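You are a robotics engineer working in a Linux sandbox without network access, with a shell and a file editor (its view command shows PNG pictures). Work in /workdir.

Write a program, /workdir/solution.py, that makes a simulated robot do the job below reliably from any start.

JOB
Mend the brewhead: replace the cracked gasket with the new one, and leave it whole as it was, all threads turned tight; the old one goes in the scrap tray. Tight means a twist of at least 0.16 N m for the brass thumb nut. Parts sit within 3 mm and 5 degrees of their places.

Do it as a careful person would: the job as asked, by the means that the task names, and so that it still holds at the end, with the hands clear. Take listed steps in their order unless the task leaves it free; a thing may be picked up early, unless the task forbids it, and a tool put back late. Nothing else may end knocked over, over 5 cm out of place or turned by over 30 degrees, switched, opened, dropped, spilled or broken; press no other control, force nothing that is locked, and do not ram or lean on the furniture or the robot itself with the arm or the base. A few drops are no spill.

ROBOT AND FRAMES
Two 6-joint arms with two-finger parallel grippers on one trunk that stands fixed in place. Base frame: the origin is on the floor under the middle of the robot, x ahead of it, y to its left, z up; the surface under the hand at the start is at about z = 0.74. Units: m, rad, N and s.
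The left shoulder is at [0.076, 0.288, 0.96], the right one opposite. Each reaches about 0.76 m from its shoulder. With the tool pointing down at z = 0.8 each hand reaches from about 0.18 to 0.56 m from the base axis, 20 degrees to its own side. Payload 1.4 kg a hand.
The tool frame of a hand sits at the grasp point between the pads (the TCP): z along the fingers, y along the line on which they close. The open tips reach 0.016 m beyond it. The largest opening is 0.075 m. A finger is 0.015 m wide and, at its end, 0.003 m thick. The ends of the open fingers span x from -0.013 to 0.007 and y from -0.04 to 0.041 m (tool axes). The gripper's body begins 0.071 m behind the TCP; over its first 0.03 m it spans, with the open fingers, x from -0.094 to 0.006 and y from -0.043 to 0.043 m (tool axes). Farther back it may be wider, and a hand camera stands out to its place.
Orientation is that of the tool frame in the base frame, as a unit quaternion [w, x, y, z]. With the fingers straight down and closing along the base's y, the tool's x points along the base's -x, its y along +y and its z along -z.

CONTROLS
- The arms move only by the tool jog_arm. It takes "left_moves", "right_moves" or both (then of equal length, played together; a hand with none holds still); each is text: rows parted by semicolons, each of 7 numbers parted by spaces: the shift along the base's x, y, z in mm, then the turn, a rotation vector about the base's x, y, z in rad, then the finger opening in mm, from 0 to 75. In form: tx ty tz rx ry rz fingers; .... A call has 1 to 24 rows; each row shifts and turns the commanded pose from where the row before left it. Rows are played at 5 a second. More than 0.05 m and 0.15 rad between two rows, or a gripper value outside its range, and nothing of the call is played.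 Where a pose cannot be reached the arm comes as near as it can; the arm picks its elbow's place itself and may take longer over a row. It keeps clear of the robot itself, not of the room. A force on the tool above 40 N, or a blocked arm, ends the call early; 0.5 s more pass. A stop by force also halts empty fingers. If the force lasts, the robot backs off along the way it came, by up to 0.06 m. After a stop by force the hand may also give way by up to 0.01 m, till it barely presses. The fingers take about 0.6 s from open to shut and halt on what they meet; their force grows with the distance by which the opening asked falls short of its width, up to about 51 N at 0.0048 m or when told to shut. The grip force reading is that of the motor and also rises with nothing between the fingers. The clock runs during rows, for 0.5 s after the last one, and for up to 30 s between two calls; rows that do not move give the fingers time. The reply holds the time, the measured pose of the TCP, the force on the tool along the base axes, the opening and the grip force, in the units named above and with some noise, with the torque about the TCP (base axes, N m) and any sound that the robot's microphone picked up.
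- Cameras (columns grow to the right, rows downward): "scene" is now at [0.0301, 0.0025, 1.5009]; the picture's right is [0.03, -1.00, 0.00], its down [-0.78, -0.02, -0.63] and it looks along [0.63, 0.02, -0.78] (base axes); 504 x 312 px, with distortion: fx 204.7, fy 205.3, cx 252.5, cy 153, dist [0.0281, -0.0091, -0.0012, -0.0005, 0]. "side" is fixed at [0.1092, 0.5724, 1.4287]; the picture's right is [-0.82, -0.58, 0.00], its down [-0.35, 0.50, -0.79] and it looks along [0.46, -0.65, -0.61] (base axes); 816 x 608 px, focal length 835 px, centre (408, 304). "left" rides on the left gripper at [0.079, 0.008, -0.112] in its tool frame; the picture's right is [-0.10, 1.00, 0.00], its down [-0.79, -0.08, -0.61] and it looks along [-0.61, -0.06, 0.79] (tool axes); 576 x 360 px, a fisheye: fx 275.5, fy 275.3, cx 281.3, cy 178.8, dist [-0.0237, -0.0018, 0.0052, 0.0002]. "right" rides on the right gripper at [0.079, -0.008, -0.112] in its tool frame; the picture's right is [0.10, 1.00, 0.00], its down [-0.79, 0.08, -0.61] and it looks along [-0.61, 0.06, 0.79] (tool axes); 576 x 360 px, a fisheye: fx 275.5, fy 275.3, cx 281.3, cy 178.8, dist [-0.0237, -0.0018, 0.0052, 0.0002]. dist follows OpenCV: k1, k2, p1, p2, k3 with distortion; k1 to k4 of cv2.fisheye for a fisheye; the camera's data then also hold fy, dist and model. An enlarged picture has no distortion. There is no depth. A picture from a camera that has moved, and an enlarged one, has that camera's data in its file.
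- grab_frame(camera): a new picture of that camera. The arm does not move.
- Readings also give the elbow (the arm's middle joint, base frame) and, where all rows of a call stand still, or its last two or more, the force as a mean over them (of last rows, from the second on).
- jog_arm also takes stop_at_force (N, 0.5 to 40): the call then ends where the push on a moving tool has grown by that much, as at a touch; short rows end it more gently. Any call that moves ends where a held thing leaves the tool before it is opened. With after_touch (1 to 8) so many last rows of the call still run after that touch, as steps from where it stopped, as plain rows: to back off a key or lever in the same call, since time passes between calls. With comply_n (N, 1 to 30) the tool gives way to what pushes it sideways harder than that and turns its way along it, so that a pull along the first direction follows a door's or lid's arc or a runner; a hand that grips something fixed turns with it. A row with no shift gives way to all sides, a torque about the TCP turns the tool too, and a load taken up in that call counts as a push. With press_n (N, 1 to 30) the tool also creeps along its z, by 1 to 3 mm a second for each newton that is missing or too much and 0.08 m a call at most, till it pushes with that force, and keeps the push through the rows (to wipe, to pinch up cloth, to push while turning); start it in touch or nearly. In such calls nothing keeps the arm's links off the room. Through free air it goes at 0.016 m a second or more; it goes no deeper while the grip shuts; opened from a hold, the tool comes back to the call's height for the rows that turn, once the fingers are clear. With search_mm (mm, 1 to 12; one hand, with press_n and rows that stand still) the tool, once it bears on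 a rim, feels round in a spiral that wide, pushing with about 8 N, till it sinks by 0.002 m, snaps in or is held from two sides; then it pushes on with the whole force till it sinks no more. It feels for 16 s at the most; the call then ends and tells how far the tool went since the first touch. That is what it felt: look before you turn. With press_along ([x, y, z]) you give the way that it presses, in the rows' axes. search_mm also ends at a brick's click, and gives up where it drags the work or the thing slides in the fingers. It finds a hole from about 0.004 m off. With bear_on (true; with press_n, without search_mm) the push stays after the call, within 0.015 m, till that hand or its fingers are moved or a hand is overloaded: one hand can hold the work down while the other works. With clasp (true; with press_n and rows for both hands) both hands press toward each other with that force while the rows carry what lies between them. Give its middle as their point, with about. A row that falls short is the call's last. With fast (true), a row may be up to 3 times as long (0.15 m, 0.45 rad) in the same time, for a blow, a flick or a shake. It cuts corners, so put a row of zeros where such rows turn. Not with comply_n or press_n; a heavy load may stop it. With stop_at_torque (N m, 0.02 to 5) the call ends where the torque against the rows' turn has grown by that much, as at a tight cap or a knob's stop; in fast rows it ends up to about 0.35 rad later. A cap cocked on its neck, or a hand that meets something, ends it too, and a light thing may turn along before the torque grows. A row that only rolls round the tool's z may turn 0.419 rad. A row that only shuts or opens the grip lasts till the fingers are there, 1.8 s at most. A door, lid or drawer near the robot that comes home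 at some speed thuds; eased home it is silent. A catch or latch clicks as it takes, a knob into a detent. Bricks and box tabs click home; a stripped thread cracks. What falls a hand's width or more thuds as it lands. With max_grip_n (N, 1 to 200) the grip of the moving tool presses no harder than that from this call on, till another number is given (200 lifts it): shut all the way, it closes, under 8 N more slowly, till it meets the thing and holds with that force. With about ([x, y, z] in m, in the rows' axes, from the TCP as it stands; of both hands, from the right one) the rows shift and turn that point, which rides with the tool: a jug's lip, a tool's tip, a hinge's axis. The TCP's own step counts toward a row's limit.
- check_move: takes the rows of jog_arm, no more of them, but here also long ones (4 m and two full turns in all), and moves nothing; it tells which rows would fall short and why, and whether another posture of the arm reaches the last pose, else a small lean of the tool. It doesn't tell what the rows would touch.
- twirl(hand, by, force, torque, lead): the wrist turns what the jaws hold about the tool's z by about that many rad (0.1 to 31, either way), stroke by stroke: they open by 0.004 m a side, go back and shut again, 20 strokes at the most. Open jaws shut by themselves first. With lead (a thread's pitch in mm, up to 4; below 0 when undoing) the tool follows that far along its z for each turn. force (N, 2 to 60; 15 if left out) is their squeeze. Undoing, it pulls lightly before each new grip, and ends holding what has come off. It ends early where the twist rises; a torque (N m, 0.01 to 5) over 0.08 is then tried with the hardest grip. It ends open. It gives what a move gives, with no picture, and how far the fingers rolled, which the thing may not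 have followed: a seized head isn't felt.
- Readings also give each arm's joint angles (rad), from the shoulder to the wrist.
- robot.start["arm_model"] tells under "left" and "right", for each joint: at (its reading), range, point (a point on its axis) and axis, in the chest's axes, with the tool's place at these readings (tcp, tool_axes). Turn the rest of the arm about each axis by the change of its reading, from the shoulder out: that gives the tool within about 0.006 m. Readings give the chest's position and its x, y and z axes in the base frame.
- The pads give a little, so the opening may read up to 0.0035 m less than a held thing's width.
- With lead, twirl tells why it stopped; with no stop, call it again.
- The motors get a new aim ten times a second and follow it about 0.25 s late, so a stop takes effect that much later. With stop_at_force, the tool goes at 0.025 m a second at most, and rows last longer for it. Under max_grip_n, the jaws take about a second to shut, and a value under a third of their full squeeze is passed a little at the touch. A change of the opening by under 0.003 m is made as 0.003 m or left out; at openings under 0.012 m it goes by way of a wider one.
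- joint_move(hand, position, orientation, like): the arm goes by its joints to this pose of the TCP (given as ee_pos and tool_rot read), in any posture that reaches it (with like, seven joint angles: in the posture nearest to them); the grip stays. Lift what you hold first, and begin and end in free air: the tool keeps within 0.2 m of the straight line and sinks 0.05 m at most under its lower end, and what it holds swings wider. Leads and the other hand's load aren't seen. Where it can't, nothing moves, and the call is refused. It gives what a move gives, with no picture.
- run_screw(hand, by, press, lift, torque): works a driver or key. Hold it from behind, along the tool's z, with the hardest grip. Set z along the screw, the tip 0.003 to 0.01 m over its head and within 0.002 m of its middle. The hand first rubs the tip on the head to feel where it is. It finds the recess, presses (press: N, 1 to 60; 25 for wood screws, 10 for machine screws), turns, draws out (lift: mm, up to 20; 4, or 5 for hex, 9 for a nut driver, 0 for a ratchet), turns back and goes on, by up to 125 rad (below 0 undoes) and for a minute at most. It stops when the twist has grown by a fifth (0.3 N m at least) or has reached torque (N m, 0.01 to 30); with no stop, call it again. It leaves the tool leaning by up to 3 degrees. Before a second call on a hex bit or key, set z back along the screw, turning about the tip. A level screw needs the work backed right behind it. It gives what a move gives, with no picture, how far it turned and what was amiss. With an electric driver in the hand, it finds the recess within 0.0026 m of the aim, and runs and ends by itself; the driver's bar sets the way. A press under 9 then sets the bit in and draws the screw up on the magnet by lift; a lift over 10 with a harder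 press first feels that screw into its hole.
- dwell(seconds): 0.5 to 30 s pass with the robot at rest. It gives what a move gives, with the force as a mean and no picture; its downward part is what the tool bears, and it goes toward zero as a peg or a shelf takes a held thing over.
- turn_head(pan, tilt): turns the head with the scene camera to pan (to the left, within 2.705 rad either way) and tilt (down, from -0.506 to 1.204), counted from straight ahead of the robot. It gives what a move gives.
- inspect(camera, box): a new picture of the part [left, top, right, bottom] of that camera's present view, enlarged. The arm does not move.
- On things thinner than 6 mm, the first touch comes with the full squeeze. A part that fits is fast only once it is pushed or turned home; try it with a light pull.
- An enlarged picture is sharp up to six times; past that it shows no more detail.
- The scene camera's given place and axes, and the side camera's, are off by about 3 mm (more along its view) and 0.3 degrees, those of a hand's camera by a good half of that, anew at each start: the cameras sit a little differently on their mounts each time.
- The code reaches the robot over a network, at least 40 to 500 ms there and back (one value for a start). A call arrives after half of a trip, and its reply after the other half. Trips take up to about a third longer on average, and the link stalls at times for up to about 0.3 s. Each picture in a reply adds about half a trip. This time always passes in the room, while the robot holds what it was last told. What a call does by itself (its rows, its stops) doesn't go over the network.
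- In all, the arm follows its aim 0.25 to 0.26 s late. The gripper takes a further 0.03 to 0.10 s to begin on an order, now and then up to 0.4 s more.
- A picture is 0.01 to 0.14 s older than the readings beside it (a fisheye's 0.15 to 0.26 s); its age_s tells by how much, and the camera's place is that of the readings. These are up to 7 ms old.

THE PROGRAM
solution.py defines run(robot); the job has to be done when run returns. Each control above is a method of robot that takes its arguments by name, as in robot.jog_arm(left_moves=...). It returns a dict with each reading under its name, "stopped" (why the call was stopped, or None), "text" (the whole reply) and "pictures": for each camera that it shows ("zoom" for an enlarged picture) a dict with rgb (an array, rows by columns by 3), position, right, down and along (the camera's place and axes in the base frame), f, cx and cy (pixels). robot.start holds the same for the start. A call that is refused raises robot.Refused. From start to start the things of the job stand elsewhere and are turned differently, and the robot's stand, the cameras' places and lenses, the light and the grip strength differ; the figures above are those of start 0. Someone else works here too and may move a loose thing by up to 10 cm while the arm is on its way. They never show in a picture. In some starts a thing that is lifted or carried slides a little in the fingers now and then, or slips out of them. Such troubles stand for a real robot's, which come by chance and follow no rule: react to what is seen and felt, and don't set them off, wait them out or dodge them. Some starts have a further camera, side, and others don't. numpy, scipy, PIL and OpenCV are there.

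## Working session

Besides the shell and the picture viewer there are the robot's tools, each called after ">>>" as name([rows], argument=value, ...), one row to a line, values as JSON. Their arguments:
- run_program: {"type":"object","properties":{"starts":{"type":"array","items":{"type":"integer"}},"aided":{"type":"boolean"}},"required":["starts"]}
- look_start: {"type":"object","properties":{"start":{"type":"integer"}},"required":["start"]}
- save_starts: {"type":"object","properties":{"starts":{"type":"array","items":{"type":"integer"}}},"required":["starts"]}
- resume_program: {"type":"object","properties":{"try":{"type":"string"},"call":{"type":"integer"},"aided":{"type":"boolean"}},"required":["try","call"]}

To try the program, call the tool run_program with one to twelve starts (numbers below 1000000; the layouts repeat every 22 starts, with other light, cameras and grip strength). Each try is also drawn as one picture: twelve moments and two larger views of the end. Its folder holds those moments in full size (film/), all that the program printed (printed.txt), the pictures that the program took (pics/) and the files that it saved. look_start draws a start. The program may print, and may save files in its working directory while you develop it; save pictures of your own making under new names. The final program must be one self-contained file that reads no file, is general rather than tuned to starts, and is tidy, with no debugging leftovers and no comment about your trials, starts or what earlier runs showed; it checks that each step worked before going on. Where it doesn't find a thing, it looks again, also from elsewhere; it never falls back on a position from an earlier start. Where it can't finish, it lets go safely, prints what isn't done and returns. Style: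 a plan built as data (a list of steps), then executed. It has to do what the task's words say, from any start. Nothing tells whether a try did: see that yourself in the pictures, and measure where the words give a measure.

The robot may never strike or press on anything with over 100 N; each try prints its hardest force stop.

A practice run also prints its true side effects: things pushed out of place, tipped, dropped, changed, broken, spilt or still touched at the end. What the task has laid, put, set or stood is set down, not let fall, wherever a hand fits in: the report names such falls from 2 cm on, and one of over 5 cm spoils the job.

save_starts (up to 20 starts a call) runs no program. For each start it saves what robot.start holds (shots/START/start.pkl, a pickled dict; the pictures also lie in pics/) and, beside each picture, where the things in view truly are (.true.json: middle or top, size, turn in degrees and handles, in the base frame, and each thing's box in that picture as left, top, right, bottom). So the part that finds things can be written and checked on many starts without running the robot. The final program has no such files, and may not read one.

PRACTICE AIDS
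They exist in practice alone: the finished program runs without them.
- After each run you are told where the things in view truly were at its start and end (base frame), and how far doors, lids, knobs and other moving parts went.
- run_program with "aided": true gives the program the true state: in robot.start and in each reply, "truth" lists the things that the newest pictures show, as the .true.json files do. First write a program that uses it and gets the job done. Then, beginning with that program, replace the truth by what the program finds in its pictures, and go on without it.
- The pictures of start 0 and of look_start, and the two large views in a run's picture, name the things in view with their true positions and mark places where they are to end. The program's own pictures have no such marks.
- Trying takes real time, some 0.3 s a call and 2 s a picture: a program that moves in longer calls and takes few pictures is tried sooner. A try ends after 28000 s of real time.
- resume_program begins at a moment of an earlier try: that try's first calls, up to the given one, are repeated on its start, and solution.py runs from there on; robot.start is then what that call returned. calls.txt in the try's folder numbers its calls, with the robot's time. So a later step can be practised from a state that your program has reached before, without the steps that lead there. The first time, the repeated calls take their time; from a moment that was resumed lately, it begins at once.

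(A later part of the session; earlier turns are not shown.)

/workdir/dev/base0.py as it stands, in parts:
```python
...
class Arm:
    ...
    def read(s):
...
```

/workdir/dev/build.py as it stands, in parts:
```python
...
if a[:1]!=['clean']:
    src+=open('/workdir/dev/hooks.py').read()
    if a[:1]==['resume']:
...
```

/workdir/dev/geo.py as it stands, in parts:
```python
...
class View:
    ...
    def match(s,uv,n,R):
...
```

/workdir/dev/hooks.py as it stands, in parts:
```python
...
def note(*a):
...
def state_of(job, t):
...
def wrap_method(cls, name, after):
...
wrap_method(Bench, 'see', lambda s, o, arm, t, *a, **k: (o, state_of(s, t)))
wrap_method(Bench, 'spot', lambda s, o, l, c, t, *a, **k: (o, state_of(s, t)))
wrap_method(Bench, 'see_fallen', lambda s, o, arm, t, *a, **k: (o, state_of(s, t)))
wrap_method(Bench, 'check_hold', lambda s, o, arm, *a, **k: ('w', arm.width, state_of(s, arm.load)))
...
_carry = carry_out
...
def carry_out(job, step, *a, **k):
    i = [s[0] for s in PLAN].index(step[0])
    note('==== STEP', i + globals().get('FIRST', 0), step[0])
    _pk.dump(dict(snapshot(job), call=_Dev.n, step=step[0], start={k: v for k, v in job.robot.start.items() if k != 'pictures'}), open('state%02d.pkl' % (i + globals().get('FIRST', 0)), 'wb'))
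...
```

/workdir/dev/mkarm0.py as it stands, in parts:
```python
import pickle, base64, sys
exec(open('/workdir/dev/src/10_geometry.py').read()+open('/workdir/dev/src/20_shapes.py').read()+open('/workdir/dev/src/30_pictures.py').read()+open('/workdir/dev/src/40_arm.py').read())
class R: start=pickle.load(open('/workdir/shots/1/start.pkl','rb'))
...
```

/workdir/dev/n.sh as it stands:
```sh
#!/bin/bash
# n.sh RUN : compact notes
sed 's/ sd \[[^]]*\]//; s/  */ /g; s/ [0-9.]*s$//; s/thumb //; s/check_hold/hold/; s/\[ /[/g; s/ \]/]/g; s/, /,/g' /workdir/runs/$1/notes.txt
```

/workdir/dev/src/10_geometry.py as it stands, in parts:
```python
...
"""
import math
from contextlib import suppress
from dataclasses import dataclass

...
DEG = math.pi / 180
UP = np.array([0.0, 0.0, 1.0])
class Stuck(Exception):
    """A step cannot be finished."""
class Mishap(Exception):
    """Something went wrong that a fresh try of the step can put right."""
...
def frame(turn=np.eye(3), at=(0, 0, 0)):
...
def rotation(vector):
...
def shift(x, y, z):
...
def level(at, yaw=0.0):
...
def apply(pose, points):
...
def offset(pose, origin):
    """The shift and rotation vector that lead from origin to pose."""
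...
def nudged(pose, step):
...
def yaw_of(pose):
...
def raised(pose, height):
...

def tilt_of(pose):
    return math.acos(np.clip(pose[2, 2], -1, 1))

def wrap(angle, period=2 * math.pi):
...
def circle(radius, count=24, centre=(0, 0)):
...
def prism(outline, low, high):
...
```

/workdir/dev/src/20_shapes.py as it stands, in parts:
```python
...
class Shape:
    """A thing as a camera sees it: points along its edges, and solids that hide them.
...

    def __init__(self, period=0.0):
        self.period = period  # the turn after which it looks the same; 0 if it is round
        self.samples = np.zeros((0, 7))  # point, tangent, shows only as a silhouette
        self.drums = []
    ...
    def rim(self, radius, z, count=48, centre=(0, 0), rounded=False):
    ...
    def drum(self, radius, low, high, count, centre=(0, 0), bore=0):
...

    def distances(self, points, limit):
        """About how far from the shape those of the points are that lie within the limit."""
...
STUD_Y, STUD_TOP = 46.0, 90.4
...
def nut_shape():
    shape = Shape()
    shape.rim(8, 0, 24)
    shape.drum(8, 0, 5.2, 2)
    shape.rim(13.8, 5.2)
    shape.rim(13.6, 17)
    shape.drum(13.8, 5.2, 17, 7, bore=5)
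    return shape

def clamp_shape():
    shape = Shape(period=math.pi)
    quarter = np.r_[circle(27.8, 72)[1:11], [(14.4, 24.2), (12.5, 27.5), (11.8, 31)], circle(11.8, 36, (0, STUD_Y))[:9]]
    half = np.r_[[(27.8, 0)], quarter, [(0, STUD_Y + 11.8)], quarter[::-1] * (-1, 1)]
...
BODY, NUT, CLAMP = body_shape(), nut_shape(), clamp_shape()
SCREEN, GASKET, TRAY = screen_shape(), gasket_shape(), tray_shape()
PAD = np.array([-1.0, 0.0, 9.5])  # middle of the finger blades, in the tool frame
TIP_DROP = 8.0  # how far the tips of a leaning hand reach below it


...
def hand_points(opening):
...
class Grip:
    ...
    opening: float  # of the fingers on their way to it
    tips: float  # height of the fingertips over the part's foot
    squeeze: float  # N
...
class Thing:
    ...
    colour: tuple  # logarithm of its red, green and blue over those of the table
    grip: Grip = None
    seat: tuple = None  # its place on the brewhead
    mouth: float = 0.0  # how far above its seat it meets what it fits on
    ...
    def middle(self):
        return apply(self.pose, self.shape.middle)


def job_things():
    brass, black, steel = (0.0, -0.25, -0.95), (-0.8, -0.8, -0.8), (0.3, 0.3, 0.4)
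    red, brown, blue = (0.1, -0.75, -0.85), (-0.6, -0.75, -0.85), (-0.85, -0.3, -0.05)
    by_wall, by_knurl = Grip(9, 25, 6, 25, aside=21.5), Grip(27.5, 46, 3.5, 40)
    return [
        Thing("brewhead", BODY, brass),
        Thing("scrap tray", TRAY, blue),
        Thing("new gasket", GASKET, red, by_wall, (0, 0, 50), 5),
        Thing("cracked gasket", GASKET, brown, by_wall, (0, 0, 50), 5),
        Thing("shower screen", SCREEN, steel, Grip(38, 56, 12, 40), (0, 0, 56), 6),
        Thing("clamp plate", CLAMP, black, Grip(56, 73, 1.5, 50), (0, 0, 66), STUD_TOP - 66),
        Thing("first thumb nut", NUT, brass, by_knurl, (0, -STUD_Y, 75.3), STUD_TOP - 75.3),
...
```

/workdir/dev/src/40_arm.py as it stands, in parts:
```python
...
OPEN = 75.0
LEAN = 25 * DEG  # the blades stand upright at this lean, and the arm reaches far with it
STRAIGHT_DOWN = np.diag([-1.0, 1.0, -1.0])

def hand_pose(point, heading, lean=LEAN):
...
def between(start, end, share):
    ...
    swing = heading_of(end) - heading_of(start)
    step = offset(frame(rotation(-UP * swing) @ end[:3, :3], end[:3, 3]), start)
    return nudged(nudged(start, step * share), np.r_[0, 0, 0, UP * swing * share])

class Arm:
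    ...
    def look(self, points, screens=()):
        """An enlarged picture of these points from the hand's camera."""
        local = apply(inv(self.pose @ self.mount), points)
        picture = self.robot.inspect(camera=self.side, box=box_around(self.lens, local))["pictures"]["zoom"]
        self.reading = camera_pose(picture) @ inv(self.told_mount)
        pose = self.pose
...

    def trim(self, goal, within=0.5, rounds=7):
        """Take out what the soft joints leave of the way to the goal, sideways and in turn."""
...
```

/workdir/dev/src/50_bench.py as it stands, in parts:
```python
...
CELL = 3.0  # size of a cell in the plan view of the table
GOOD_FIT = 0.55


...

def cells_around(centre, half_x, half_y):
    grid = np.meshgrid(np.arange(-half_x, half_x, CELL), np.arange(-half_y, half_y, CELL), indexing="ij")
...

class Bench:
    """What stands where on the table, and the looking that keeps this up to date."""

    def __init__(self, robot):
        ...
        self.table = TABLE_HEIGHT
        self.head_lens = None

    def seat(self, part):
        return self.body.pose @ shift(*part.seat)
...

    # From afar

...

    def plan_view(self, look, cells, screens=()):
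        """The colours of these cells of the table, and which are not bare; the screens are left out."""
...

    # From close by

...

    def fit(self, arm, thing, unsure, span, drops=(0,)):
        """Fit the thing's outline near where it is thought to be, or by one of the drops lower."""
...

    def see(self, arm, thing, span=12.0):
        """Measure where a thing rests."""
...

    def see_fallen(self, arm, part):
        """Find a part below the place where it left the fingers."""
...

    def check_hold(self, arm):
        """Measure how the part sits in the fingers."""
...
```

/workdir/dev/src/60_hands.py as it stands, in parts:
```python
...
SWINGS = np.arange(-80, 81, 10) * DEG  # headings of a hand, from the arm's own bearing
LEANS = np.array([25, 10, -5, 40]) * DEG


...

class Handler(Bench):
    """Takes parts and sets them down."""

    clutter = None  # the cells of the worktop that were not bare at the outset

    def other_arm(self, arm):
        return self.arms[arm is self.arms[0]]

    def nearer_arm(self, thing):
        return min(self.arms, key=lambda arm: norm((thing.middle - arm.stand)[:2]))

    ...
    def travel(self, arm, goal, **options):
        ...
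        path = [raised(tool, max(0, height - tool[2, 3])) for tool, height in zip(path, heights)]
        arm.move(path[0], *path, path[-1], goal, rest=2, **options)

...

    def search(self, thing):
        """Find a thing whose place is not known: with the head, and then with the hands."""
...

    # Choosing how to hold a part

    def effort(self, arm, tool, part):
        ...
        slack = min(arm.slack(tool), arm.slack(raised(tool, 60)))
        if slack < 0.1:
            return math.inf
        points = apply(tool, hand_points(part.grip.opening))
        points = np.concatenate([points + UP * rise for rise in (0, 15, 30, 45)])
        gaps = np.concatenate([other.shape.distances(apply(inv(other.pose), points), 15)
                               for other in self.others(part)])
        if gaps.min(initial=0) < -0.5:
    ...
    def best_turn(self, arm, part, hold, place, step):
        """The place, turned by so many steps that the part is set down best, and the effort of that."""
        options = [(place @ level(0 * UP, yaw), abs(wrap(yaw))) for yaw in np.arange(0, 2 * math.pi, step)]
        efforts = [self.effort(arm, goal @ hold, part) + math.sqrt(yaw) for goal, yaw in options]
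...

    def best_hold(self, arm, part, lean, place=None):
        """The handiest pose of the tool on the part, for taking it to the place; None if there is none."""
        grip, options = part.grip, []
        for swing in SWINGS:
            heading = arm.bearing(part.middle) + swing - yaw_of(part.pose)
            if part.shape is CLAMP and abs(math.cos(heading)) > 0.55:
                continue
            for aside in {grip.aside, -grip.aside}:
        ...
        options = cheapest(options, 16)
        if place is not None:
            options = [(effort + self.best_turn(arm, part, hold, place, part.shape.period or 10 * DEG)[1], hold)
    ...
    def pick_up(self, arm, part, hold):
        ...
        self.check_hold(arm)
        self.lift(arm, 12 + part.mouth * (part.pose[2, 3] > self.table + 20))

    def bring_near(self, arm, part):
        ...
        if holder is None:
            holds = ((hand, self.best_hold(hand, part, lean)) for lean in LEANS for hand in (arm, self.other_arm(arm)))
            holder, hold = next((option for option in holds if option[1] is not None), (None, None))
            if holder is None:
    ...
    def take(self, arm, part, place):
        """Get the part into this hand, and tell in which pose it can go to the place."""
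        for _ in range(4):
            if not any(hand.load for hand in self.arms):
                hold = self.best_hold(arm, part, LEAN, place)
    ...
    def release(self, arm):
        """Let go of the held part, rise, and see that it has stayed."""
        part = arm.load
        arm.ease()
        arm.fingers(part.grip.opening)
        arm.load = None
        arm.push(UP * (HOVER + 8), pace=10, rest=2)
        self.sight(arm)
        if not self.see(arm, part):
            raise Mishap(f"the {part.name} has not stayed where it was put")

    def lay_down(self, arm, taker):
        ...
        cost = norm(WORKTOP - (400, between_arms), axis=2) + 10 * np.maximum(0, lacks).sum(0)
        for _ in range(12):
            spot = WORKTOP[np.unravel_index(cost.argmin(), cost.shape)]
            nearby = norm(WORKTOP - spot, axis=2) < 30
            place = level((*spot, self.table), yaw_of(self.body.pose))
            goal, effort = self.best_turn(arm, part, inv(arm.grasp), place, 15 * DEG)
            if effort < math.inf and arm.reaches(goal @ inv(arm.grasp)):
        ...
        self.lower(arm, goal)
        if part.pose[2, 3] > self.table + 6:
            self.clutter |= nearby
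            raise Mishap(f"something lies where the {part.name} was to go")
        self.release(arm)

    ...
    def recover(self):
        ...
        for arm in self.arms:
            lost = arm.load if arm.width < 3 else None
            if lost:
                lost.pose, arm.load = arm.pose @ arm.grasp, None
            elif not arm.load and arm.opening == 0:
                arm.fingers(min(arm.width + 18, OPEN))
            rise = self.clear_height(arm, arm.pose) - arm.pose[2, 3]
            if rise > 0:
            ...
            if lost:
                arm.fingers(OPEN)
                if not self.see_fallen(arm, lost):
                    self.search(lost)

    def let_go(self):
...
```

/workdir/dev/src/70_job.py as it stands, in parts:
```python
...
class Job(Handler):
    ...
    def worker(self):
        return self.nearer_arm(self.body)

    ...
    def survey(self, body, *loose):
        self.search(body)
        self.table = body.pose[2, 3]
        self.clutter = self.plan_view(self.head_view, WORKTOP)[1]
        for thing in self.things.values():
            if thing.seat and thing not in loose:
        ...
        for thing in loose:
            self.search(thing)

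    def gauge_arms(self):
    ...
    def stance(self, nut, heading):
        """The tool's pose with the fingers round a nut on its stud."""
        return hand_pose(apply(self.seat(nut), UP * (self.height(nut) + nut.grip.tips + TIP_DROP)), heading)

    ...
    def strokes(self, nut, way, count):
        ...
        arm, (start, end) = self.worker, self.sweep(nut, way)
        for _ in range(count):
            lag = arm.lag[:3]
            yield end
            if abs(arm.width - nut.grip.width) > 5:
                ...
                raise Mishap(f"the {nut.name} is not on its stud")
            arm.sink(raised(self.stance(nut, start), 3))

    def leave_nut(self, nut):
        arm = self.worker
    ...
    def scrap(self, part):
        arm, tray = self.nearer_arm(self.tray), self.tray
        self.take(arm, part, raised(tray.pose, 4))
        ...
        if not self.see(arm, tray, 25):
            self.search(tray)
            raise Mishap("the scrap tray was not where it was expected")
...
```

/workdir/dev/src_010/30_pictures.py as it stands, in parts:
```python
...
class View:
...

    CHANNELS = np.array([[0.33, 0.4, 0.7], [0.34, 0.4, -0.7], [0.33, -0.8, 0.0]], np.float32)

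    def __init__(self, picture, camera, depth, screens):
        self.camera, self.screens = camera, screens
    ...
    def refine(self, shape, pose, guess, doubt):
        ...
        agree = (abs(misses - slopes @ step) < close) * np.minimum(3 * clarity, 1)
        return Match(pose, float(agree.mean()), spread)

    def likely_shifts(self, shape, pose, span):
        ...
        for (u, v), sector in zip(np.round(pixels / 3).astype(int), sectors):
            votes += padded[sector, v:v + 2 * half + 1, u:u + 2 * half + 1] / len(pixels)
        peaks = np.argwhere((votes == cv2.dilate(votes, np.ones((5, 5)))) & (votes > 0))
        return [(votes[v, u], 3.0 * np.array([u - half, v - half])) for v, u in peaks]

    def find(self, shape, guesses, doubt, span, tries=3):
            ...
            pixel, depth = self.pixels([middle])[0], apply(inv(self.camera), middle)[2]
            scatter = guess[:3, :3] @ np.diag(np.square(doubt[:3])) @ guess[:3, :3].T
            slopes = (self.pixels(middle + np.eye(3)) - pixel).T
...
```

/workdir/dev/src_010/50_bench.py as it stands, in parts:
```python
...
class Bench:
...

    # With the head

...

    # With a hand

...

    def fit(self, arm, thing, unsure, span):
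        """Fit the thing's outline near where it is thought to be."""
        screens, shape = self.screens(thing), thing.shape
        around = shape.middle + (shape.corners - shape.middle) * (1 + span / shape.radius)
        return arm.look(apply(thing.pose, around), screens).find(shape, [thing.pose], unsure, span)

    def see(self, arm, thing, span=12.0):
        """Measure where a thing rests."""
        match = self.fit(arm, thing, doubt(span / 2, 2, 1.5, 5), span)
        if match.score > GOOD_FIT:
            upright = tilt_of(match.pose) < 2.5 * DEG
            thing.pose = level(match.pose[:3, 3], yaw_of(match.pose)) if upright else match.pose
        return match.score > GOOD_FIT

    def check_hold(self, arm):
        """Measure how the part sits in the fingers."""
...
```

```bash
cd /workdir/dev && python3 - <<'E'
from sub import sub
import re
sub('10','import math\n','import math\nimport time\n')
# shapes
sub('20','''    def __init__(self, period=0.0):
        self.period = period  # the turn after which it looks the same; 0 if it is round
''','''    def __init__(self, period=0.0, tilts=(0,)):
        self.period = period  # the turn after which it looks the same; 0 if it is round
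        self.tilts = tilts  # about which it may come to lie after a fall, in degrees
''')
sub('20','''    def distances(self''','''    def resting(self, turn, place):
        """Its pose when, turned so, it rests with its middle over the place."""
        return frame(turn, np.subtract(place, (*(turn @ self.middle)[:2], (self.corners @ turn[2]).min())))

    def attitudes(self, yaw, tilts):
        """Turns that cover the ways in which it can lie at these tilts."""
        spins = yaw + np.arange(-self.period / 2, self.period / 2 + DEG, 10 * DEG)
        axes = np.concatenate([circle(tilt * DEG, max(1, round(12 * math.sin(tilt * DEG)))) for tilt in tilts])
        return [rotation((*axis, 0)) @ rotation(UP * spin) for axis in axes for spin in spins]

    def distances(self''')
sub('20','''    shape = Shape()
    shape.rim(8, 0, 24)
''','''    shape = Shape(tilts=(0, 22, 45, 90, 158, 180))
    shape.rim(8, 0, 32)
''')
sub('20','''    shape.rim(13.6, 17)
''','''    shape.rim(13.6, 17)
    shape.rim(5.05, 17, 20)
''')
sub('20','''    shape = Shape(period=math.pi)
    quarter''','''    shape = Shape(period=math.pi, tilts=(0, 18))
    quarter''')
sub('20','''    shape = Shape()
    shape.drum(16, 0, 6, 0)
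''','''    shape = Shape(tilts=(0, 22, 120, 158, 180))
    shape.rim(16, 0)
    shape.drum(16, 0, 6, 0)
''')
sub('20','''    shape = Shape()
    for outer''','''    shape = Shape(tilts=(0, 22, 45, 90))
    for outer''')
sub('20','TIP_DROP = 8.0  # how far the tips of a leaning hand reach below it\n','')
sub('20','''    tips: float  # height of the fingertips over the part's foot''','''    height: float  # of the pads' middle over the part's foot''')
sub('20','''    grip: Grip = None
''','''    grips: tuple = ()  # for when it stands, and for when it has tumbled
''')
sub('20','''        return apply(self.pose, self.shape.middle)
''','''        return apply(self.pose, self.shape.middle)

    @property
    def bottom(self):
        return apply(self.pose, self.shape.corners)[:, 2].min()

    @property
    def tumbled(self):
        return tilt_of(self.pose) > 33 * DEG

    @property
    def grip(self):
        return self.grips[-1 if self.tumbled else 0]
''')
s=open('src/20_shapes.py').read()
s=s[:s.index('    by_wall, by_knurl')]+'''    gasket = Grip(9, 25, 14, 25, aside=21.5), Grip(51, 72, 6, 8)
    screen = Grip(38, 56, 20, 40), Grip(52, 72, 8, 30)
    clamp, nut = (Grip(56, 73, 9.5, 50),), (Grip(27, 46, 12.3, 40),)
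    return [
        Thing("brewhead", BODY, brass),
        Thing("scrap tray", TRAY, blue),
        Thing("new gasket", GASKET, red, gasket, (0, 0, 50), 5),
        Thing("cracked gasket", GASKET, brown, gasket, (0, 0, 50), 5),
        Thing("shower screen", SCREEN, steel, screen, (0, 0, 56), 6),
        Thing("clamp plate", CLAMP, black, clamp, (0, 0, 66), STUD_TOP - 66),
        Thing("first thumb nut", NUT, brass, nut, (0, -STUD_Y, 75.3), STUD_TOP - 75.3),
        Thing("second thumb nut", NUT, brass, nut, (0, STUD_Y, 75.3), STUD_TOP - 75.3),
    ]


'''
open('src/20_shapes.py','w').write(s)
# pictures
sub('30','''[0.33, -0.8, 0.0]], np.float32)
''','''[0.33, -0.8, 0.0]], np.float32)
    ENOUGH = 70  # fewer edge points than this make a fit less telling
''')
sub('30','float(agree.mean()), spread)','agree.sum() / max(len(agree), self.ENOUGH), spread)')
sub('30','''            votes += padded[sector, v:v + 2 * half + 1, u:u + 2 * half + 1] / len(pixels)
''','''            votes += padded[sector, v:v + 2 * half + 1, u:u + 2 * half + 1]
        votes /= max(len(pixels), self.ENOUGH)
''')
sub('30','''            scatter = guess''','''            if depth < 50:
                continue
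            scatter = guess''')
# arm
sub('40','''        local = apply(inv(self.pose @ self.mount), points)
''','''        local = apply(inv(self.pose @ self.mount), points)
        time.sleep(SETTLING)
''')
sub('40','''STRAIGHT_DOWN =''','''LEAST_LEAN, MOST_LEAN = -36 * DEG, 42 * DEG  # beyond these the hand would meet the table
SETTLING = 0.4  # s; a picture is older than the readings, so the hand has to be at rest
STRAIGHT_DOWN =''')
# bench
s=open('src/50_bench.py').read()
a=s.index('def cells_around'); b=s.index('class Bench')
s=s[:a]+s[b:]
s=s.replace('GOOD_FIT = 0.55\n','WORKTOP = np.stack(np.meshgrid(np.arange(200, 720, CELL), np.arange(-480, 480, CELL), indexing="ij"), 2)\nGOOD_FIT, SURE_FIT = 0.55, 0.67\n')
s=s.replace('        self.head_lens = None\n','        self.head_lens = None\n        self.clutter = np.zeros(WORKTOP.shape[:2], bool)  # where things stand that are no part of the job\n')
a=s.index('    def plan_view'); b=s.index('    # From close by')
s=s[:a]+'''    def plan_view(self, screens):
        """The worktop's colours, and where it is not bare; what the screens hide is left out."""
        logs, shown = [], []
        for strip in np.array_split(WORKTOP, 2, axis=1):
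            points = np.insert(strip.reshape(-1, 2), 2, self.table + 6, axis=1)
            view = self.head_view(points, screens)
            grid = view.pixels(points).reshape(strip.shape).astype(np.float32)
            logs.append(np.log(cv2.remap(cv2.GaussianBlur(view.rgb, (0, 0), 1), grid, None, cv2.INTER_LINEAR) + 10))
            shown.append(view.visible(points).reshape(strip.shape[:2]))
        logs, shown = np.hstack(logs), ~widened(~np.hstack(shown), 6)
        colours = (logs - np.median(logs[shown], axis=0)) * shown[..., None]
        slopes = np.hypot(cv2.Sobel(logs, -1, 1, 0), cv2.Sobel(logs, -1, 0, 1)).max(2) / 8
        return colours, shown & ((slopes > 0.05) | (np.ptp(colours, axis=2) > 0.4))

    def likely_places(self, thing, count):
        """Where the head sees patches that may be the thing, the likeliest first."""
        colours, busy = self.plan_view(self.screens(thing))
        likeness = np.exp(-2 * norm(colours - thing.colour, axis=2) ** 2) - math.exp(-2 * norm(thing.colour) ** 2)
        likeness = likeness.clip(0) * widened(busy, 6) * ~widened(self.clutter, 9)
        size = min(thing.shape.radius, 40) / CELL
        patches = cv2.GaussianBlur(likeness, (0, 0), 0.8 * size) - cv2.GaussianBlur(likeness, (0, 0), 2 * size)
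        peaks = (patches == cv2.dilate(patches, np.ones((15, 15)))) & (patches > 0.005)
        return [(x, y, self.table) for x, y in WORKTOP[peaks][np.argsort(-patches[peaks])[:count]]]

    def spot(self, thing):
        """Look closely at the likely places, and take the one where the thing's outline fits."""
        shape, best = thing.shape, Match(None)
        for place in self.likely_places(thing, 8):
            view = self.head_view(prism(circle(shape.radius + 20, 8), 0, shape.height) + place, self.screens(thing))
            guesses = [shape.resting(turn, place) for turn in shape.attitudes(0, [0])]
            best = max(best, view.find(shape, guesses, doubt(50, 3, 0.3, 10), 50, tries=6), key=lambda m: m.score)
            if best.score > SURE_FIT:
                break
        return self.accept(thing, best)

'''+s[b:]
s=s.replace('''

class Bench''','''

def widened(cells, margin):
    return cv2.dilate(cells.astype(np.uint8), np.ones((3, 3)), iterations=round(margin / CELL)) > 0


class Bench''').replace('# From afar','# With the head').replace('# From close by','# With a hand')
a=s.index('    def fit('); b=s.index('    def see(')
s=s[:a]+'''    def fit(self, arm, thing, unsure, span):
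        """Fit the thing's outline near where it is thought to be."""
        screens, shape = self.screens(thing), thing.shape
        around = shape.middle + (shape.corners - shape.middle) * (1 + span / shape.radius)
        return arm.look(apply(thing.pose, around), screens).find(shape, [thing.pose], unsure, span)

    def fit_anyhow(self, arm, part, places):
        """Fit the part's outline near one of the places, however it may lie there."""
        shape = part.shape
        around = np.concatenate([prism(circle(shape.radius + 30, 8), 0, 30) + place for place in places])
        turns = shape.attitudes(yaw_of(part.pose), shape.tilts)
        guesses = [shape.resting(turn, place) for place in places for turn in turns]
        return arm.look(around, self.screens(part)).find(shape, guesses, doubt(12, 6, 8, 10), 30, tries=20)

'''+s[b:]
a=s.index('    def see_fallen'); b=s.index('    def check_hold')
s=s[:a]+s[b:]
open('src/50_bench.py','w').write(s)
# hands
sub('60','''    clutter = None  # the cells of the worktop that were not bare at the outset

''','')
sub('60','''    def nearer_arm(self, thing):
        return min(self.arms, key=lambda arm: norm((thing.middle - arm.stand)[:2]))''','''    def nearer_arm(self, point):
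        return min(self.arms, key=lambda arm: norm((point - arm.stand)[:2]))''')
s=open('src/60_hands.py').read()
a=s.index('    def search('); b=s.index('    # Choosing how')
s=s[:a]+'''    # Looking for things

    def head_turns(self):
        """Take the arms out of the way, and turn the head to one view of the table after another."""
        for pan, tilt in ((0, 1.0), (0.35, 0.9), (-0.35, 1.1)):
            for arm in self.arms:
                self.park(arm)
            self.turn_head(pan, tilt)
            yield

    def scan(self, thing):
        """Find a thing that stands on the table, with the head alone."""
        if not any(self.spot(thing) for _ in self.head_turns()):
            raise Stuck(f"the {thing.name} is nowhere to be seen")

    def haunts(self, part):
        """Groups of places where a lost part may lie, each with the swing of a hand that looks there."""
        last = [(*part.middle[:2], self.table)]
        atop = apply(self.body.pose, [(0, y, z) for y in (-STUD_Y, 0, STUD_Y) for z in (50, 66, 82)])
        beside = apply(self.body.pose, [(x, y, 4) for x in (-55, 0, 55) for y in range(-100, 101, 50)])
        yield (atop if norm((part.middle - self.body.middle)[:2]) < 80 else last), 0
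        for _, swing in zip(self.head_turns(), (0, -65 * DEG, 65 * DEG)):
            for place in self.likely_places(part, 2):
                yield [place], swing / 2
            yield atop, swing
            yield beside, swing

    def search(self, part):
        """Find a part that has fallen or been moved, with the cameras of the hands."""
        best = Match(None)
        for places, swing in self.haunts(part):
            point = np.mean(places, axis=0) + UP * 70
            arm = self.nearer_arm(point)
            self.park(self.other_arm(arm))
            for lean in LEANS:
                outlook = hand_pose(point, arm.bearing(point) + swing, lean)
                outlook[2, 3] = max(outlook[2, 3], self.clear_height(arm, outlook) + 10)
                if arm.reaches(outlook):
                    self.travel(arm, outlook)
                    arm.fingers(OPEN)
                    self.sight(arm)
                    best = max(best, self.fit_anyhow(arm, part, places), key=lambda match: match.score)
                    break
            if best.score > SURE_FIT:
                break
        if not self.accept(part, best):
            raise Stuck(f"the {part.name} is nowhere to be seen")

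'''+s[b:]
a=s.index('    def best_hold('); b=s.index('        if place is not None:')
s=s[:a]+'''    def best_hold(self, arm, part, lean, place=None):
        """The handiest pose of the tool on the part, for taking it to the place; None if there is none."""
        holds = (tipping_holds if part.tumbled else upright_holds)(part, arm.bearing(part.middle), lean)
        options = cheapest([(self.effort(arm, part.pose @ hold, part), hold) for hold in holds], 16)
        if options:
            self.park(self.other_arm(arm))
'''+s[b:]
s=s.replace('''

class Handler''','''

def upright_holds(part, bearing, lean):
    """Poses of the tool on a part that stands, in the part's frame."""
    grip, headings = part.grip, bearing + SWINGS - yaw_of(part.pose)
    if part.shape is CLAMP:
        headings = headings[abs(np.cos(headings)) < 0.55]
    return [hand_pose(UP * grip.height, heading, lean) @ shift(0, aside, 0)
            for heading in headings for aside in {grip.aside, -grip.aside}]


def tipping_holds(part, bearing, lean):
    """Poses of the tool on a tumbled part, from which a change of the lean tips it toward its foot."""
    point, axis, headings = apply(part.pose, UP * part.grip.height), part.pose[:3, 2], bearing + SWINGS
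    point[2] = max(point[2], part.bottom + 11.5)
    if axis[2] > -0.9:
        headings = [math.atan2(side * axis[1], side * axis[0]) for side in (1, -1) if side * lean < 20 * DEG]
    return [inv(part.pose) @ hand_pose(point, heading, lean) for heading in headings]


class Handler''')
s=s.replace(', rest=2','')
open('src/60_hands.py','w').write(s)
sub('60','LEANS = np.array([25, 10, -5, 40]) * DEG\n','LEANS = LEAN, 10 * DEG, -5 * DEG, MOST_LEAN\nTIPPING_LEANS = MOST_LEAN, LEAST_LEAN, 15 * DEG, -5 * DEG\n')
sub('60','''        if slack < 0.1:
            return math.inf
        points = apply(tool, hand_points(part.grip.opening))
''','''        points = apply(tool, hand_points(part.grip.opening))
        if slack < 0.1 or points[:, 2].min() < self.table - 4:
            return math.inf
''')
sub('60','[(place @ level(0 * UP, yaw), abs(wrap(yaw))) for','[(turned(place, yaw), abs(wrap(yaw))) for')
sub('10','def tilt_of','def turned(pose, yaw):\n    return frame(rotation(UP * yaw) @ pose[:3, :3], pose[:3, 3])\n\n\ndef tilt_of')
sub('40','''    step = offset(frame(rotation(-UP * swing) @ end[:3, :3], end[:3, 3]), start)
    return nudged(nudged(start, step * share), np.r_[0, 0, 0, UP * swing * share])''','''    return turned(nudged(start, offset(turned(end, -swing), start) * share), swing * share)''')
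sub('60','part.mouth * (part.pose[2, 3] > self.table + 20)','part.mouth * (part.bottom > self.table + 20)')
sub('60','''            holds = ((hand, self.best_hold(hand, part, lean)) for lean in LEANS for hand in (arm, self.other_arm(arm)))
''','''            leans = TIPPING_LEANS if part.tumbled else LEANS
            holds = ((hand, self.best_hold(hand, part, lean)) for lean in leans for hand in (arm, self.other_arm(arm)))
''')
sub('60','''        for _ in range(4):
            if not any(hand.load for hand in self.arms):''','''        for _ in range(8):
            if not part.tumbled and not any(hand.load for hand in self.arms):''')
sub('60','''        """Let go of the held part, rise, and see that it has stayed."""
        part = arm.load
        arm.ease()
        arm.fingers(part.grip.opening)
''','''        """Let go of the held part, rise, and see where it has come to rest."""
        part = arm.load
        arm.ease()
        arm.loosen()
''')
sub('60','''        if not self.see(arm, part):
            raise Mishap(f"the {part.name} has not stayed where it was put")
''','''        if tilt_of(part.pose) > 8 * DEG or not self.see(arm, part):
            self.search(part)
''')
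sub('40','''    def trim(''','''    def loosen(self):
        self.fingers(min(self.width + 18, OPEN))

    def trim(''')
sub('60','''        for _ in range(12):
            spot =''','''        lean = math.atan2(-arm.grasp[0, 2], -arm.grasp[2, 2])  # with which the part would stand upright
        turn = self.body.pose[:3, :3] @ rotation(arm.grasp[1, :3] * (lean - np.clip(lean, LEAST_LEAN, MOST_LEAN)))
        for _ in range(30):
            spot =''')
sub('60','''            place = level((*spot, self.table), yaw_of(self.body.pose))
''','''            place = part.shape.resting(turn, (*spot, self.table))
''')
sub('60','''        if part.pose[2, 3] > self.table + 6:
            self.clutter |= nearby
            raise Mishap(f"something lies where the {part.name} was to go")
''','''        if part.bottom > self.table + 6:
            self.clutter |= nearby
            raise Mishap(f"something lies where the {part.name} was to go")
        if part.shape is SCREEN and part.tumbled:  # it stands on its rim, and is rolled on over it
            arm.push(-24 * part.pose[:3, 2] - 12 * UP, pace=3, opening=0, max_grip_n=6)
''')
sub('60','''            lost = arm.load if arm.width < 3 else None
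            if lost:
                lost.pose, arm.load = arm.pose @ arm.grasp, None
            elif not arm.load and arm.opening == 0:
                arm.fingers(min(arm.width + 18, OPEN))
''','''            lost = None
            if arm.load:
                arm.fingers(0)
                if arm.width < 3:
                    lost, arm.load = arm.load, None
                    lost.pose = arm.pose @ arm.grasp
            elif arm.opening == 0:
                arm.loosen()
''')
sub('60','''                arm.fingers(OPEN)
                if not self.see_fallen(arm, lost):
                    self.search(lost)
''','''                self.search(lost)
''')
# job
s=open('src/70_job.py').read()
s=s.replace('nut.grip.tips + TIP_DROP','nut.grip.height').replace('UP * (nut.grip.height)','UP * nut.grip.height').replace(', rest=2','')
s=s.replace('self.nearer_arm(self.body)','self.nearer_arm(self.body.middle)').replace('self.nearer_arm(self.tray)','self.nearer_arm(self.tray.middle)')
s=s.replace('self.search(body)','self.scan(body)').replace('self.search(tray)','self.scan(tray)').replace('place @ level(0 * UP, yaw)','turned(place, yaw)')
s=s.replace('        self.clutter = self.plan_view(self.head_view, WORKTOP)[1]\n','').replace('            self.search(thing)\n','            self.scan(thing)\n        self.clutter = self.plan_view(self.screens(None))[1]\n')
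s=s.replace('''        for _ in range(count):
            lag = arm.lag[:3]
''','''        lag = arm.trail[:3]
        for _ in range(count):
''').replace('''            arm.sink(raised(self.stance(nut, start), 3))
''','''            arm.sink(raised(self.stance(nut, start), 3))
            lag = (lag + arm.lag[:3]) / 2
''')
open('src/70_job.py','w').write(s)
sub('hooks.py',"""lambda s, o, l, c, t, *a, **k: (o, state_of(s, t)))
wrap_method(Bench, 'see_fallen', lambda s, o, arm, t, *a, **k: (o, state_of(s, t)))""","""lambda s, o, t, *a, **k: (o, state_of(s, t)))
wrap_method(Handler, 'search', lambda s, o, t, *a, **k: ('FOUND', state_of(s, t)))
wrap_method(Bench, 'likely_places', lambda s, o, t, *a, **k: (t.name, [(round(p[0]), round(p[1])) for p in o]))""")
E
sed -i 's/see_fallen/FOUND/' sum.sh
cat > exp_drop.py <<'E'
import random
def drops(self):
    arm = self.worker; rnd = random.Random(int(self.body.pose[0, 3] * 1000) + SEED)
    for name, kind in DROPS:
        part = self.things[name]
        def fetch(job, part):
            job.take(arm, part, job.seat(part))
        Job.fetch = fetch
        _carry(self, ('fetch', fetch, name))
        if kind == 'end': break
        if kind == 'flip':
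            self.lay_down(arm, arm); self.pick_up(arm, part, self.best_hold(arm, part, -5 * DEG)); arm.push(UP * 120)
            b = arm.bearing((400, 200)); side = rnd.choice((1, -1))
            up = hand_pose((470, 230, self.table + 130), b, 100 * DEG)
            self.travel(arm, hand_pose((470, 230, self.table + 160), b, 40 * DEG)); arm.move(raised(up, 40))
            arm.move(raised(up, 40) @ frame(rotation((0, 0, side * 1.95)))); arm.move(raised(up, -20) @ frame(rotation((0, 0, side * 1.95))))
        else:
            goal = shift(-rnd.uniform(0, 70), rnd.uniform(-15, 15), part.mouth + 20) @ self.seat(part)
            goal[2, 3] = max(goal[2, 3], self.table + 100)
            self.travel(arm, turned(goal, yaw_of(part.pose)) @ inv(arm.grasp))
        arm.loosen(); arm.push(UP * 30); note('DROPPED', name, kind)
        if kind == 'flip': arm.move(raised(up, 40), hand_pose((470, 230, self.table + 160), b, 25 * DEG))
        self.recover()
        _carry(self, ('aside', Job.lay_aside, name))
Job.drops = drops
def unpack(self):
    pass
SEED = 0
N1, N2, CL, SC, CG, NG = 'first thumb nut', 'second thumb nut', 'clamp plate', 'shower screen', 'cracked gasket', 'new gasket'
E
python3 build.py
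```

```text
1581 lines
```

>>> run_program(starts=[1,2,7,8,9,11], aided=true)

```text
start 1: the program ran to its end; ended at 903 s after 644 calls; force stops 0; side effects: none; picture: runs/013_start1/film.png
truly, at the start (base frame, m): new gasket middle [0.498, -0.03, 0.746], turned -80.0 degrees; shower screen middle [0.55, 0.13, 0.807], turned -90.0 degrees; black clamp plate middle [0.55, 0.13, 0.81], turned -90.0 degrees; brass thumb nut middle [0.55, 0.176, 0.824], turned -90.0 degrees; brass thumb nut middle [0.55, 0.084, 0.824], turned -90.0 degrees; cracked gasket middle [0.55, 0.13, 0.796], turned -90.0 degrees; scrap tray top [0.55, -0.19, 0.744], turned -90.0 degrees; scrap tray middle [0.55, -0.19, 0.752], turned -90.0 degrees
truly, at the end (base frame, m): new gasket middle [0.505, 0.398, 0.746], turned -78.0 degrees; shower screen middle [0.344, 0.165, 0.751], turned -89.0 degrees; black clamp plate middle [0.437, 0.309, 0.744], turned -90.0 degrees; brass thumb nut middle [0.401, 0.199, 0.748], turned 4.0 degrees; brass thumb nut middle [0.395, 0.129, 0.748], turned -7.0 degrees; cracked gasket middle [0.552, -0.192, 0.75], turned -94.0 degrees; scrap tray top [0.55, -0.19, 0.744], turned -90.0 degrees; scrap tray middle [0.55, -0.19, 0.752], turned -90.0 degrees
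Stopped: the new gasket cannot be held so that it goes to its place. Not done: fit the new gasket; put the shower screen back; put the clamp plate back; screw on the first thumb nut; screw on the second thumb nut; tighten the first thumb nut; tighten the second thumb nut; take the hands clear.

start 2: the program ran to its end; ended at 1682 s after 848 calls; force stops 0; side effects: none; picture: runs/013_start2/film.png
truly, at the start (base frame, m): new gasket middle [0.477, -0.054, 0.746], turned -84.0 degrees; shower screen middle [0.55, 0.13, 0.807], turned -90.0 degrees; black clamp plate middle [0.55, 0.13, 0.81], turned -90.0 degrees; brass thumb nut middle [0.55, 0.176, 0.824], turned -90.0 degrees; brass thumb nut middle [0.55, 0.084, 0.824], turned -90.0 degrees; cracked gasket middle [0.55, 0.13, 0.796], turned -90.0 degrees; scrap tray top [0.55, -0.19, 0.744], turned -90.0 degrees; scrap tray middle [0.55, -0.19, 0.752], turned -90.0 degrees
truly, at the end (base frame, m): new gasket middle [0.55, 0.129, 0.796], turned -93.0 degrees; shower screen middle [0.551, 0.129, 0.807], turned -90.0 degrees; black clamp plate middle [0.55, 0.129, 0.81], turned -91.0 degrees; brass thumb nut middle [0.55, 0.176, 0.824], turned 73.0 degrees; brass thumb nut middle [0.55, 0.084, 0.824], turned -43.0 degrees; cracked gasket middle [0.551, -0.194, 0.75], turned -91.0 degrees; scrap tray top [0.55, -0.19, 0.744], turned -90.0 degrees; scrap tray middle [0.55, -0.19, 0.752], turned -90.0 degrees
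The brewhead is mended, and the cracked gasket lies in the scrap tray.

start 7: the program ran to its end; ended at 1666 s after 1117 calls; force stops 0; side effects: none; picture: runs/013_start7/film.png
truly, at the start (base frame, m): new gasket middle [0.453, -0.023, 0.746], turned -98.0 degrees; shower screen middle [0.55, 0.13, 0.807], turned -90.0 degrees; black clamp plate middle [0.55, 0.13, 0.81], turned -90.0 degrees; brass thumb nut middle [0.55, 0.176, 0.824], turned -90.0 degrees; brass thumb nut middle [0.55, 0.084, 0.824], turned -90.0 degrees; cracked gasket middle [0.55, 0.13, 0.796], turned -90.0 degrees; scrap tray top [0.55, -0.19, 0.744], turned -90.0 degrees; scrap tray middle [0.55, -0.19, 0.752], turned -90.0 degrees
truly, at the end (base frame, m): new gasket middle [0.551, 0.13, 0.796], turned -100.0 degrees; shower screen middle [0.551, 0.13, 0.807], turned -104.0 degrees; black clamp plate middle [0.55, 0.131, 0.81], turned -90.0 degrees; brass thumb nut middle [0.55, 0.176, 0.824], turned 82.0 degrees; brass thumb nut middle [0.55, 0.084, 0.824], turned 54.0 degrees; cracked gasket middle [0.552, -0.192, 0.75], turned -92.0 degrees; scrap tray top [0.55, -0.19, 0.744], turned -90.0 degrees; scrap tray middle [0.55, -0.19, 0.752], turned -90.0 degrees
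Trying to put the shower screen back: the shower screen does not go into its place.
The brewhead is mended, and the cracked gasket lies in the scrap tray.

start 8: the program ran to its end; ended at 1558 s after 951 calls; force stops 0; side effects: none; picture: runs/013_start8/film.png
truly, at the start (base frame, m): new gasket middle [0.459, -0.066, 0.746], turned -76.0 degrees; shower screen middle [0.55, 0.13, 0.807], turned -90.0 degrees; black clamp plate middle [0.55, 0.13, 0.81], turned -90.0 degrees; brass thumb nut middle [0.55, 0.176, 0.824], turned -90.0 degrees; brass thumb nut middle [0.55, 0.084, 0.824], turned -90.0 degrees; cracked gasket middle [0.55, 0.13, 0.796], turned -90.0 degrees; scrap tray top [0.55, -0.19, 0.744], turned -90.0 degrees; scrap tray middle [0.55, -0.19, 0.752], turned -90.0 degrees
truly, at the end (base frame, m): new gasket middle [0.551, 0.13, 0.796], turned -76.0 degrees; shower screen middle [0.55, 0.13, 0.807], turned -89.0 degrees; black clamp plate middle [0.55, 0.13, 0.81], turned -89.0 degrees; brass thumb nut middle [0.55, 0.176, 0.824], turned 83.0 degrees; brass thumb nut middle [0.55, 0.084, 0.824], turned 74.0 degrees; cracked gasket middle [0.554, -0.19, 0.75], turned -93.0 degrees; scrap tray top [0.55, -0.19, 0.744], turned -90.0 degrees; scrap tray middle [0.55, -0.19, 0.752], turned -90.0 degrees
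Trying to put the cracked gasket in the scrap tray: the cracked gasket was not where it was expected.
The brewhead is mended, and the cracked gasket lies in the scrap tray.

start 9: the program ran to its end; ended at 1714 s after 1054 calls; force stops 1, the hardest at 40 N; side effects: none; picture: runs/013_start9/film.png
truly, at the start (base frame, m): new gasket middle [0.484, -0.006, 0.746], turned -54.0 degrees; shower screen middle [0.55, 0.13, 0.807], turned -90.0 degrees; black clamp plate middle [0.55, 0.13, 0.81], turned -90.0 degrees; brass thumb nut middle [0.55, 0.176, 0.824], turned -90.0 degrees; brass thumb nut middle [0.55, 0.084, 0.824], turned -90.0 degrees; cracked gasket middle [0.55, 0.13, 0.796], turned -90.0 degrees; scrap tray top [0.55, -0.19, 0.744], turned -90.0 degrees; scrap tray middle [0.55, -0.19, 0.752], turned -90.0 degrees
truly, at the end (base frame, m): new gasket middle [0.551, 0.13, 0.796], turned -47.0 degrees; shower screen middle [0.551, 0.13, 0.807], turned -90.0 degrees; black clamp plate middle [0.55, 0.13, 0.81], turned -89.0 degrees; brass thumb nut middle [0.55, 0.176, 0.824], turned 79.0 degrees; brass thumb nut middle [0.55, 0.084, 0.824], turned 47.0 degrees; cracked gasket middle [0.552, -0.194, 0.75], turned -95.0 degrees; scrap tray top [0.551, -0.19, 0.744], turned -90.0 degrees; scrap tray middle [0.551, -0.19, 0.752], turned -90.0 degrees
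Trying to put the cracked gasket in the scrap tray: stopped in row 1 (left hand): the force on the tool passed its limit at 40 N (the readings are from after the stop); the commanded pose is now the measured one.
Trying to put the shower screen back: the shower screen was not where it was expected.
The brewhead is mended, and the cracked gasket lies in the scrap tray.

start 11: the program ran to its end; ended at 1438 s after 893 calls; force stops 0; side effects: none; picture: runs/013_start11/film.png
truly, at the start (base frame, m): new gasket middle [0.461, -0.012, 0.746], turned -54.0 degrees; shower screen middle [0.55, 0.13, 0.807], turned -90.0 degrees; black clamp plate middle [0.55, 0.13, 0.81], turned -90.0 degrees; brass thumb nut middle [0.55, 0.176, 0.824], turned -90.0 degrees; brass thumb nut middle [0.55, 0.084, 0.824], turned -90.0 degrees; cracked gasket middle [0.55, 0.13, 0.796], turned -90.0 degrees; scrap tray top [0.55, -0.19, 0.744], turned -90.0 degrees; scrap tray middle [0.55, -0.19, 0.752], turned -90.0 degrees
truly, at the end (base frame, m): new gasket middle [0.551, 0.13, 0.796], turned -59.0 degrees; shower screen middle [0.551, 0.13, 0.807], turned -89.0 degrees; black clamp plate middle [0.55, 0.131, 0.81], turned -89.0 degrees; brass thumb nut middle [0.55, 0.176, 0.824], turned 82.0 degrees; brass thumb nut middle [0.55, 0.084, 0.824], turned 41.0 degrees; cracked gasket middle [0.552, -0.193, 0.75], turned -90.0 degrees; scrap tray top [0.55, -0.19, 0.744], turned -90.0 degrees; scrap tray middle [0.55, -0.19, 0.752], turned -90.0 degrees
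Trying to put the cracked gasket in the scrap tray: the cracked gasket was not where it was expected.
The brewhead is mended, and the cracked gasket lies in the scrap tray.
```

```bash
cd /workdir && for s in 2 7 9; do dev/n.sh 013_start$s | grep 'leave_nut\|STEP 1[2-6]' | sed 's/\[550,//g; s/ t0//g; s/==== STEP//' | cut -c1-130; done; dev/n.sh 013_start1 | sed -n '/STEP 9/,$p' | grep 'best_hold\|reaches' | head -6 | cut -c1-100; echo; dev/n.sh 013_start9 | grep -v 'find f' | grep -B6 -m1 'MISHAP' | cut -c1-150
```

```text
[579 1024s]  12 screw on the first nut
[688 1330s] leave_nut T -0.12 idle 0.08 lag [0. 0. 0. 0. 0. 0.] turned 47 [407,198,748] y2.0 84,824] y-31.0
[693 1335s]  13 screw on the second nut
[792 1608s] leave_nut T -0.16 idle 0.07 lag [0. 0. 0. 0. 0. 0.] turned 114 176,824] y87.0 84,824] y-32.0
[797 1612s]  14 tighten the first nut
[819 1642s] leave_nut T 0.71 idle 0.07 lag [0.2 -0.3 0.9 -0. -0.2 3.4] turned 12 176,824] y86.0 84,824] y-43.0
[824 1646s]  15 tighten the second nut
[842 1670s] leave_nut T 0.55 idle 0.07 lag [0.7 0.6 1.9 0. -0.3 3.2] turned 16 176,824] y73.0 84,824] y-43.0
[847 1675s]  16 take the hands clear
[871 1112s]  12 screw on the first nut
[968 1369s] leave_nut T -0.21 idle 0.1 lag [0. 0. 0. 0. 0. 0.] turned 6 [409,199,748] y3.0 84,824] y71.0
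[973 1372s]  13 screw on the second nut
[1065 1612s] leave_nut T -0.2 idle 0.09 lag [0. 0. 0. 0. 0. 0.] turned 17 176,824] y94.0 84,824] y71.0
[1070 1616s]  14 tighten the first nut
[1086 1633s] leave_nut T 0.55 idle 0.09 lag [0.1 -0.3 -3.3 -0.1 0.1 2.9] turned 16 176,824] y94.0 84,824] y54.0
[1091 1636s]  15 tighten the second nut
[1111 1656s] leave_nut T 0.66 idle 0.09 lag [3.1 -0.3 0.4 -0.4 -0.8 4.] turned 30 176,824] y82.0 84,824] y54.0
[1116 1660s]  16 take the hands clear
[719 1070s]  12 screw on the first nut
[898 1399s] leave_nut T -0.16 idle 0.07 lag [0. 0. 0. 0. 0. 0.] turned 93 [410,199,748] y2.0 84,824] y59.0
[903 1402s]  13 screw on the second nut
[1001 1654s] leave_nut T -0.05 idle 0.07 lag [0. 0. 0. 0. 0. 0.] turned 105 176,824] y95.0 84,824] y59.0
[1006 1658s]  14 tighten the first nut
[1022 1678s] leave_nut T 0.65 idle 0.07 lag [-0.1 -1.2 2. -0.1 -0.2 3.6] turned 12 176,824] y95.0 84,824] y47.0
[1027 1681s]  15 tighten the second nut
[1048 1704s] leave_nut T 0.42 idle 0.07 lag [2.7 1.2 2.2 0.3 -0.4 2.5] turned 32 176,824] y79.0 84,824] y47.0
[1053 1708s]  16 take the hands clear
[379 650s] best_hold left new gasket 25 -47
[415 690s] best_hold left new gasket 25 42
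[448 722s] best_hold left new gasket 25 42
[481 752s] best_hold left new gasket 25 42
[513 781s] best_hold left new gasket 25 42
[546 810s] best_hold left new gasket 25 42

[314 605s] best_hold right cracked gasket 25 None
[315 605s] best_hold left cracked gasket 25 -50
[318 612s] see True cracked gasket [548.9 129.3 795.4] y0 t0.0 | [549,130,796] y-90.0 t0
[320 615s] trim [-0. -0.6 1.3 0.3 0.1 -0.1]
[327 622s] sink True [0.1 0.9 -0.7 0.2 -0.2 0.2] pressure 0.0 F 1.7 idle 1.7 trail [3.5 -1.3 8.3 0.4 -0.4 0.1]
[328 623s] REPLY jog_arm ['stops so far: 1,the hardest at 40 N','stopped in row 1 (left hand): the force on the tool passed its limit at 40 N (the rea
[328 623s] MISHAP stopped in row 1 (left hand): the force on the tool passed its limit at 40 N (the readings are from after the stop); the commanded p
```

```bash
cd /workdir && dev/n.sh 013_start7 | sed -n '/STEP 9/,/MISHAP/p' | grep 'see\|hold\|sink' | sed -n '9,26p' | sed 's/ trail.*//' | cut -c1-130
```

```text
[413 696s] see True new gasket [511.3 405.5 746.3] y-0 t0.0 | [510,408,746] y-104.0 t0
[414 696s] best_hold left new gasket 25 44
[416 702s] see True new gasket [511.9 407.6 745.6] y-0 t0.0 | [510,408,746] y-104.0 t0
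[424 709s] sink True [0.3 -0.4 0.1 -0.1 -0. -0.1] pressure 0.0 F 0.3 idle 0.3
[426 711s] hold w 9.4 new gasket [511.9 408.5 745.5] y-0 t0.2 | [511,408,746] y-102.0 t0
[428 713s] hold w 9.2 new gasket [508.8 408.1 760.6] y0 t0.6 | [507,407,761] y-102.0 t1
[431 716s] hold w 9.2 new gasket [509.4 407. 760.] y0 t0.6 | [508,407,760] y-102.0 t1
[440 724s] sink False [-0.5 -0.8 8. 0. -0.5 0.] pressure 6.3 F 5.0 idle 0.8
[441 724s] hold w 9.2 new gasket [510. 404.8 745.2] y0 t0.5 | [509,405,746] y-103.0 t1
[445 728s] see True new gasket [510.5 405.1 745.9] y0 t0.0 | [509,405,746] y-104.0 t0
[446 728s] best_hold left new gasket 25 44
[448 731s] see True new gasket [510.3 406.4 745.4] y0 t0.0 | [509,405,746] y-104.0 t0
[457 740s] sink True [-0.1 -0.3 -1.1 0.2 -0.2 -0.] pressure 0.0 F 1.7 idle 1.7
[459 741s] hold w 9.4 new gasket [510.8 407.1 745.5] y0 t0.3 | [510,407,746] y-100.0 t0
[461 743s] hold w 9.4 new gasket [507.3 406.9 761.1] y0 t0.8 | [506,406,762] y-100.0 t1
[464 746s] hold w 9.2 new gasket [508.8 406.4 761.5] y-0 t0.7 | [507,406,762] y-101.0 t1
[473 754s] sink False [-0.5 0.3 8. 0.2 -0.6 0.] pressure 6.6 F 5.8 idle -0.1
[474 754s] hold w 9.2 new gasket [510.3 405.8 745.1] y0 t0.7 | [509,405,746] y-101.0 t1
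```

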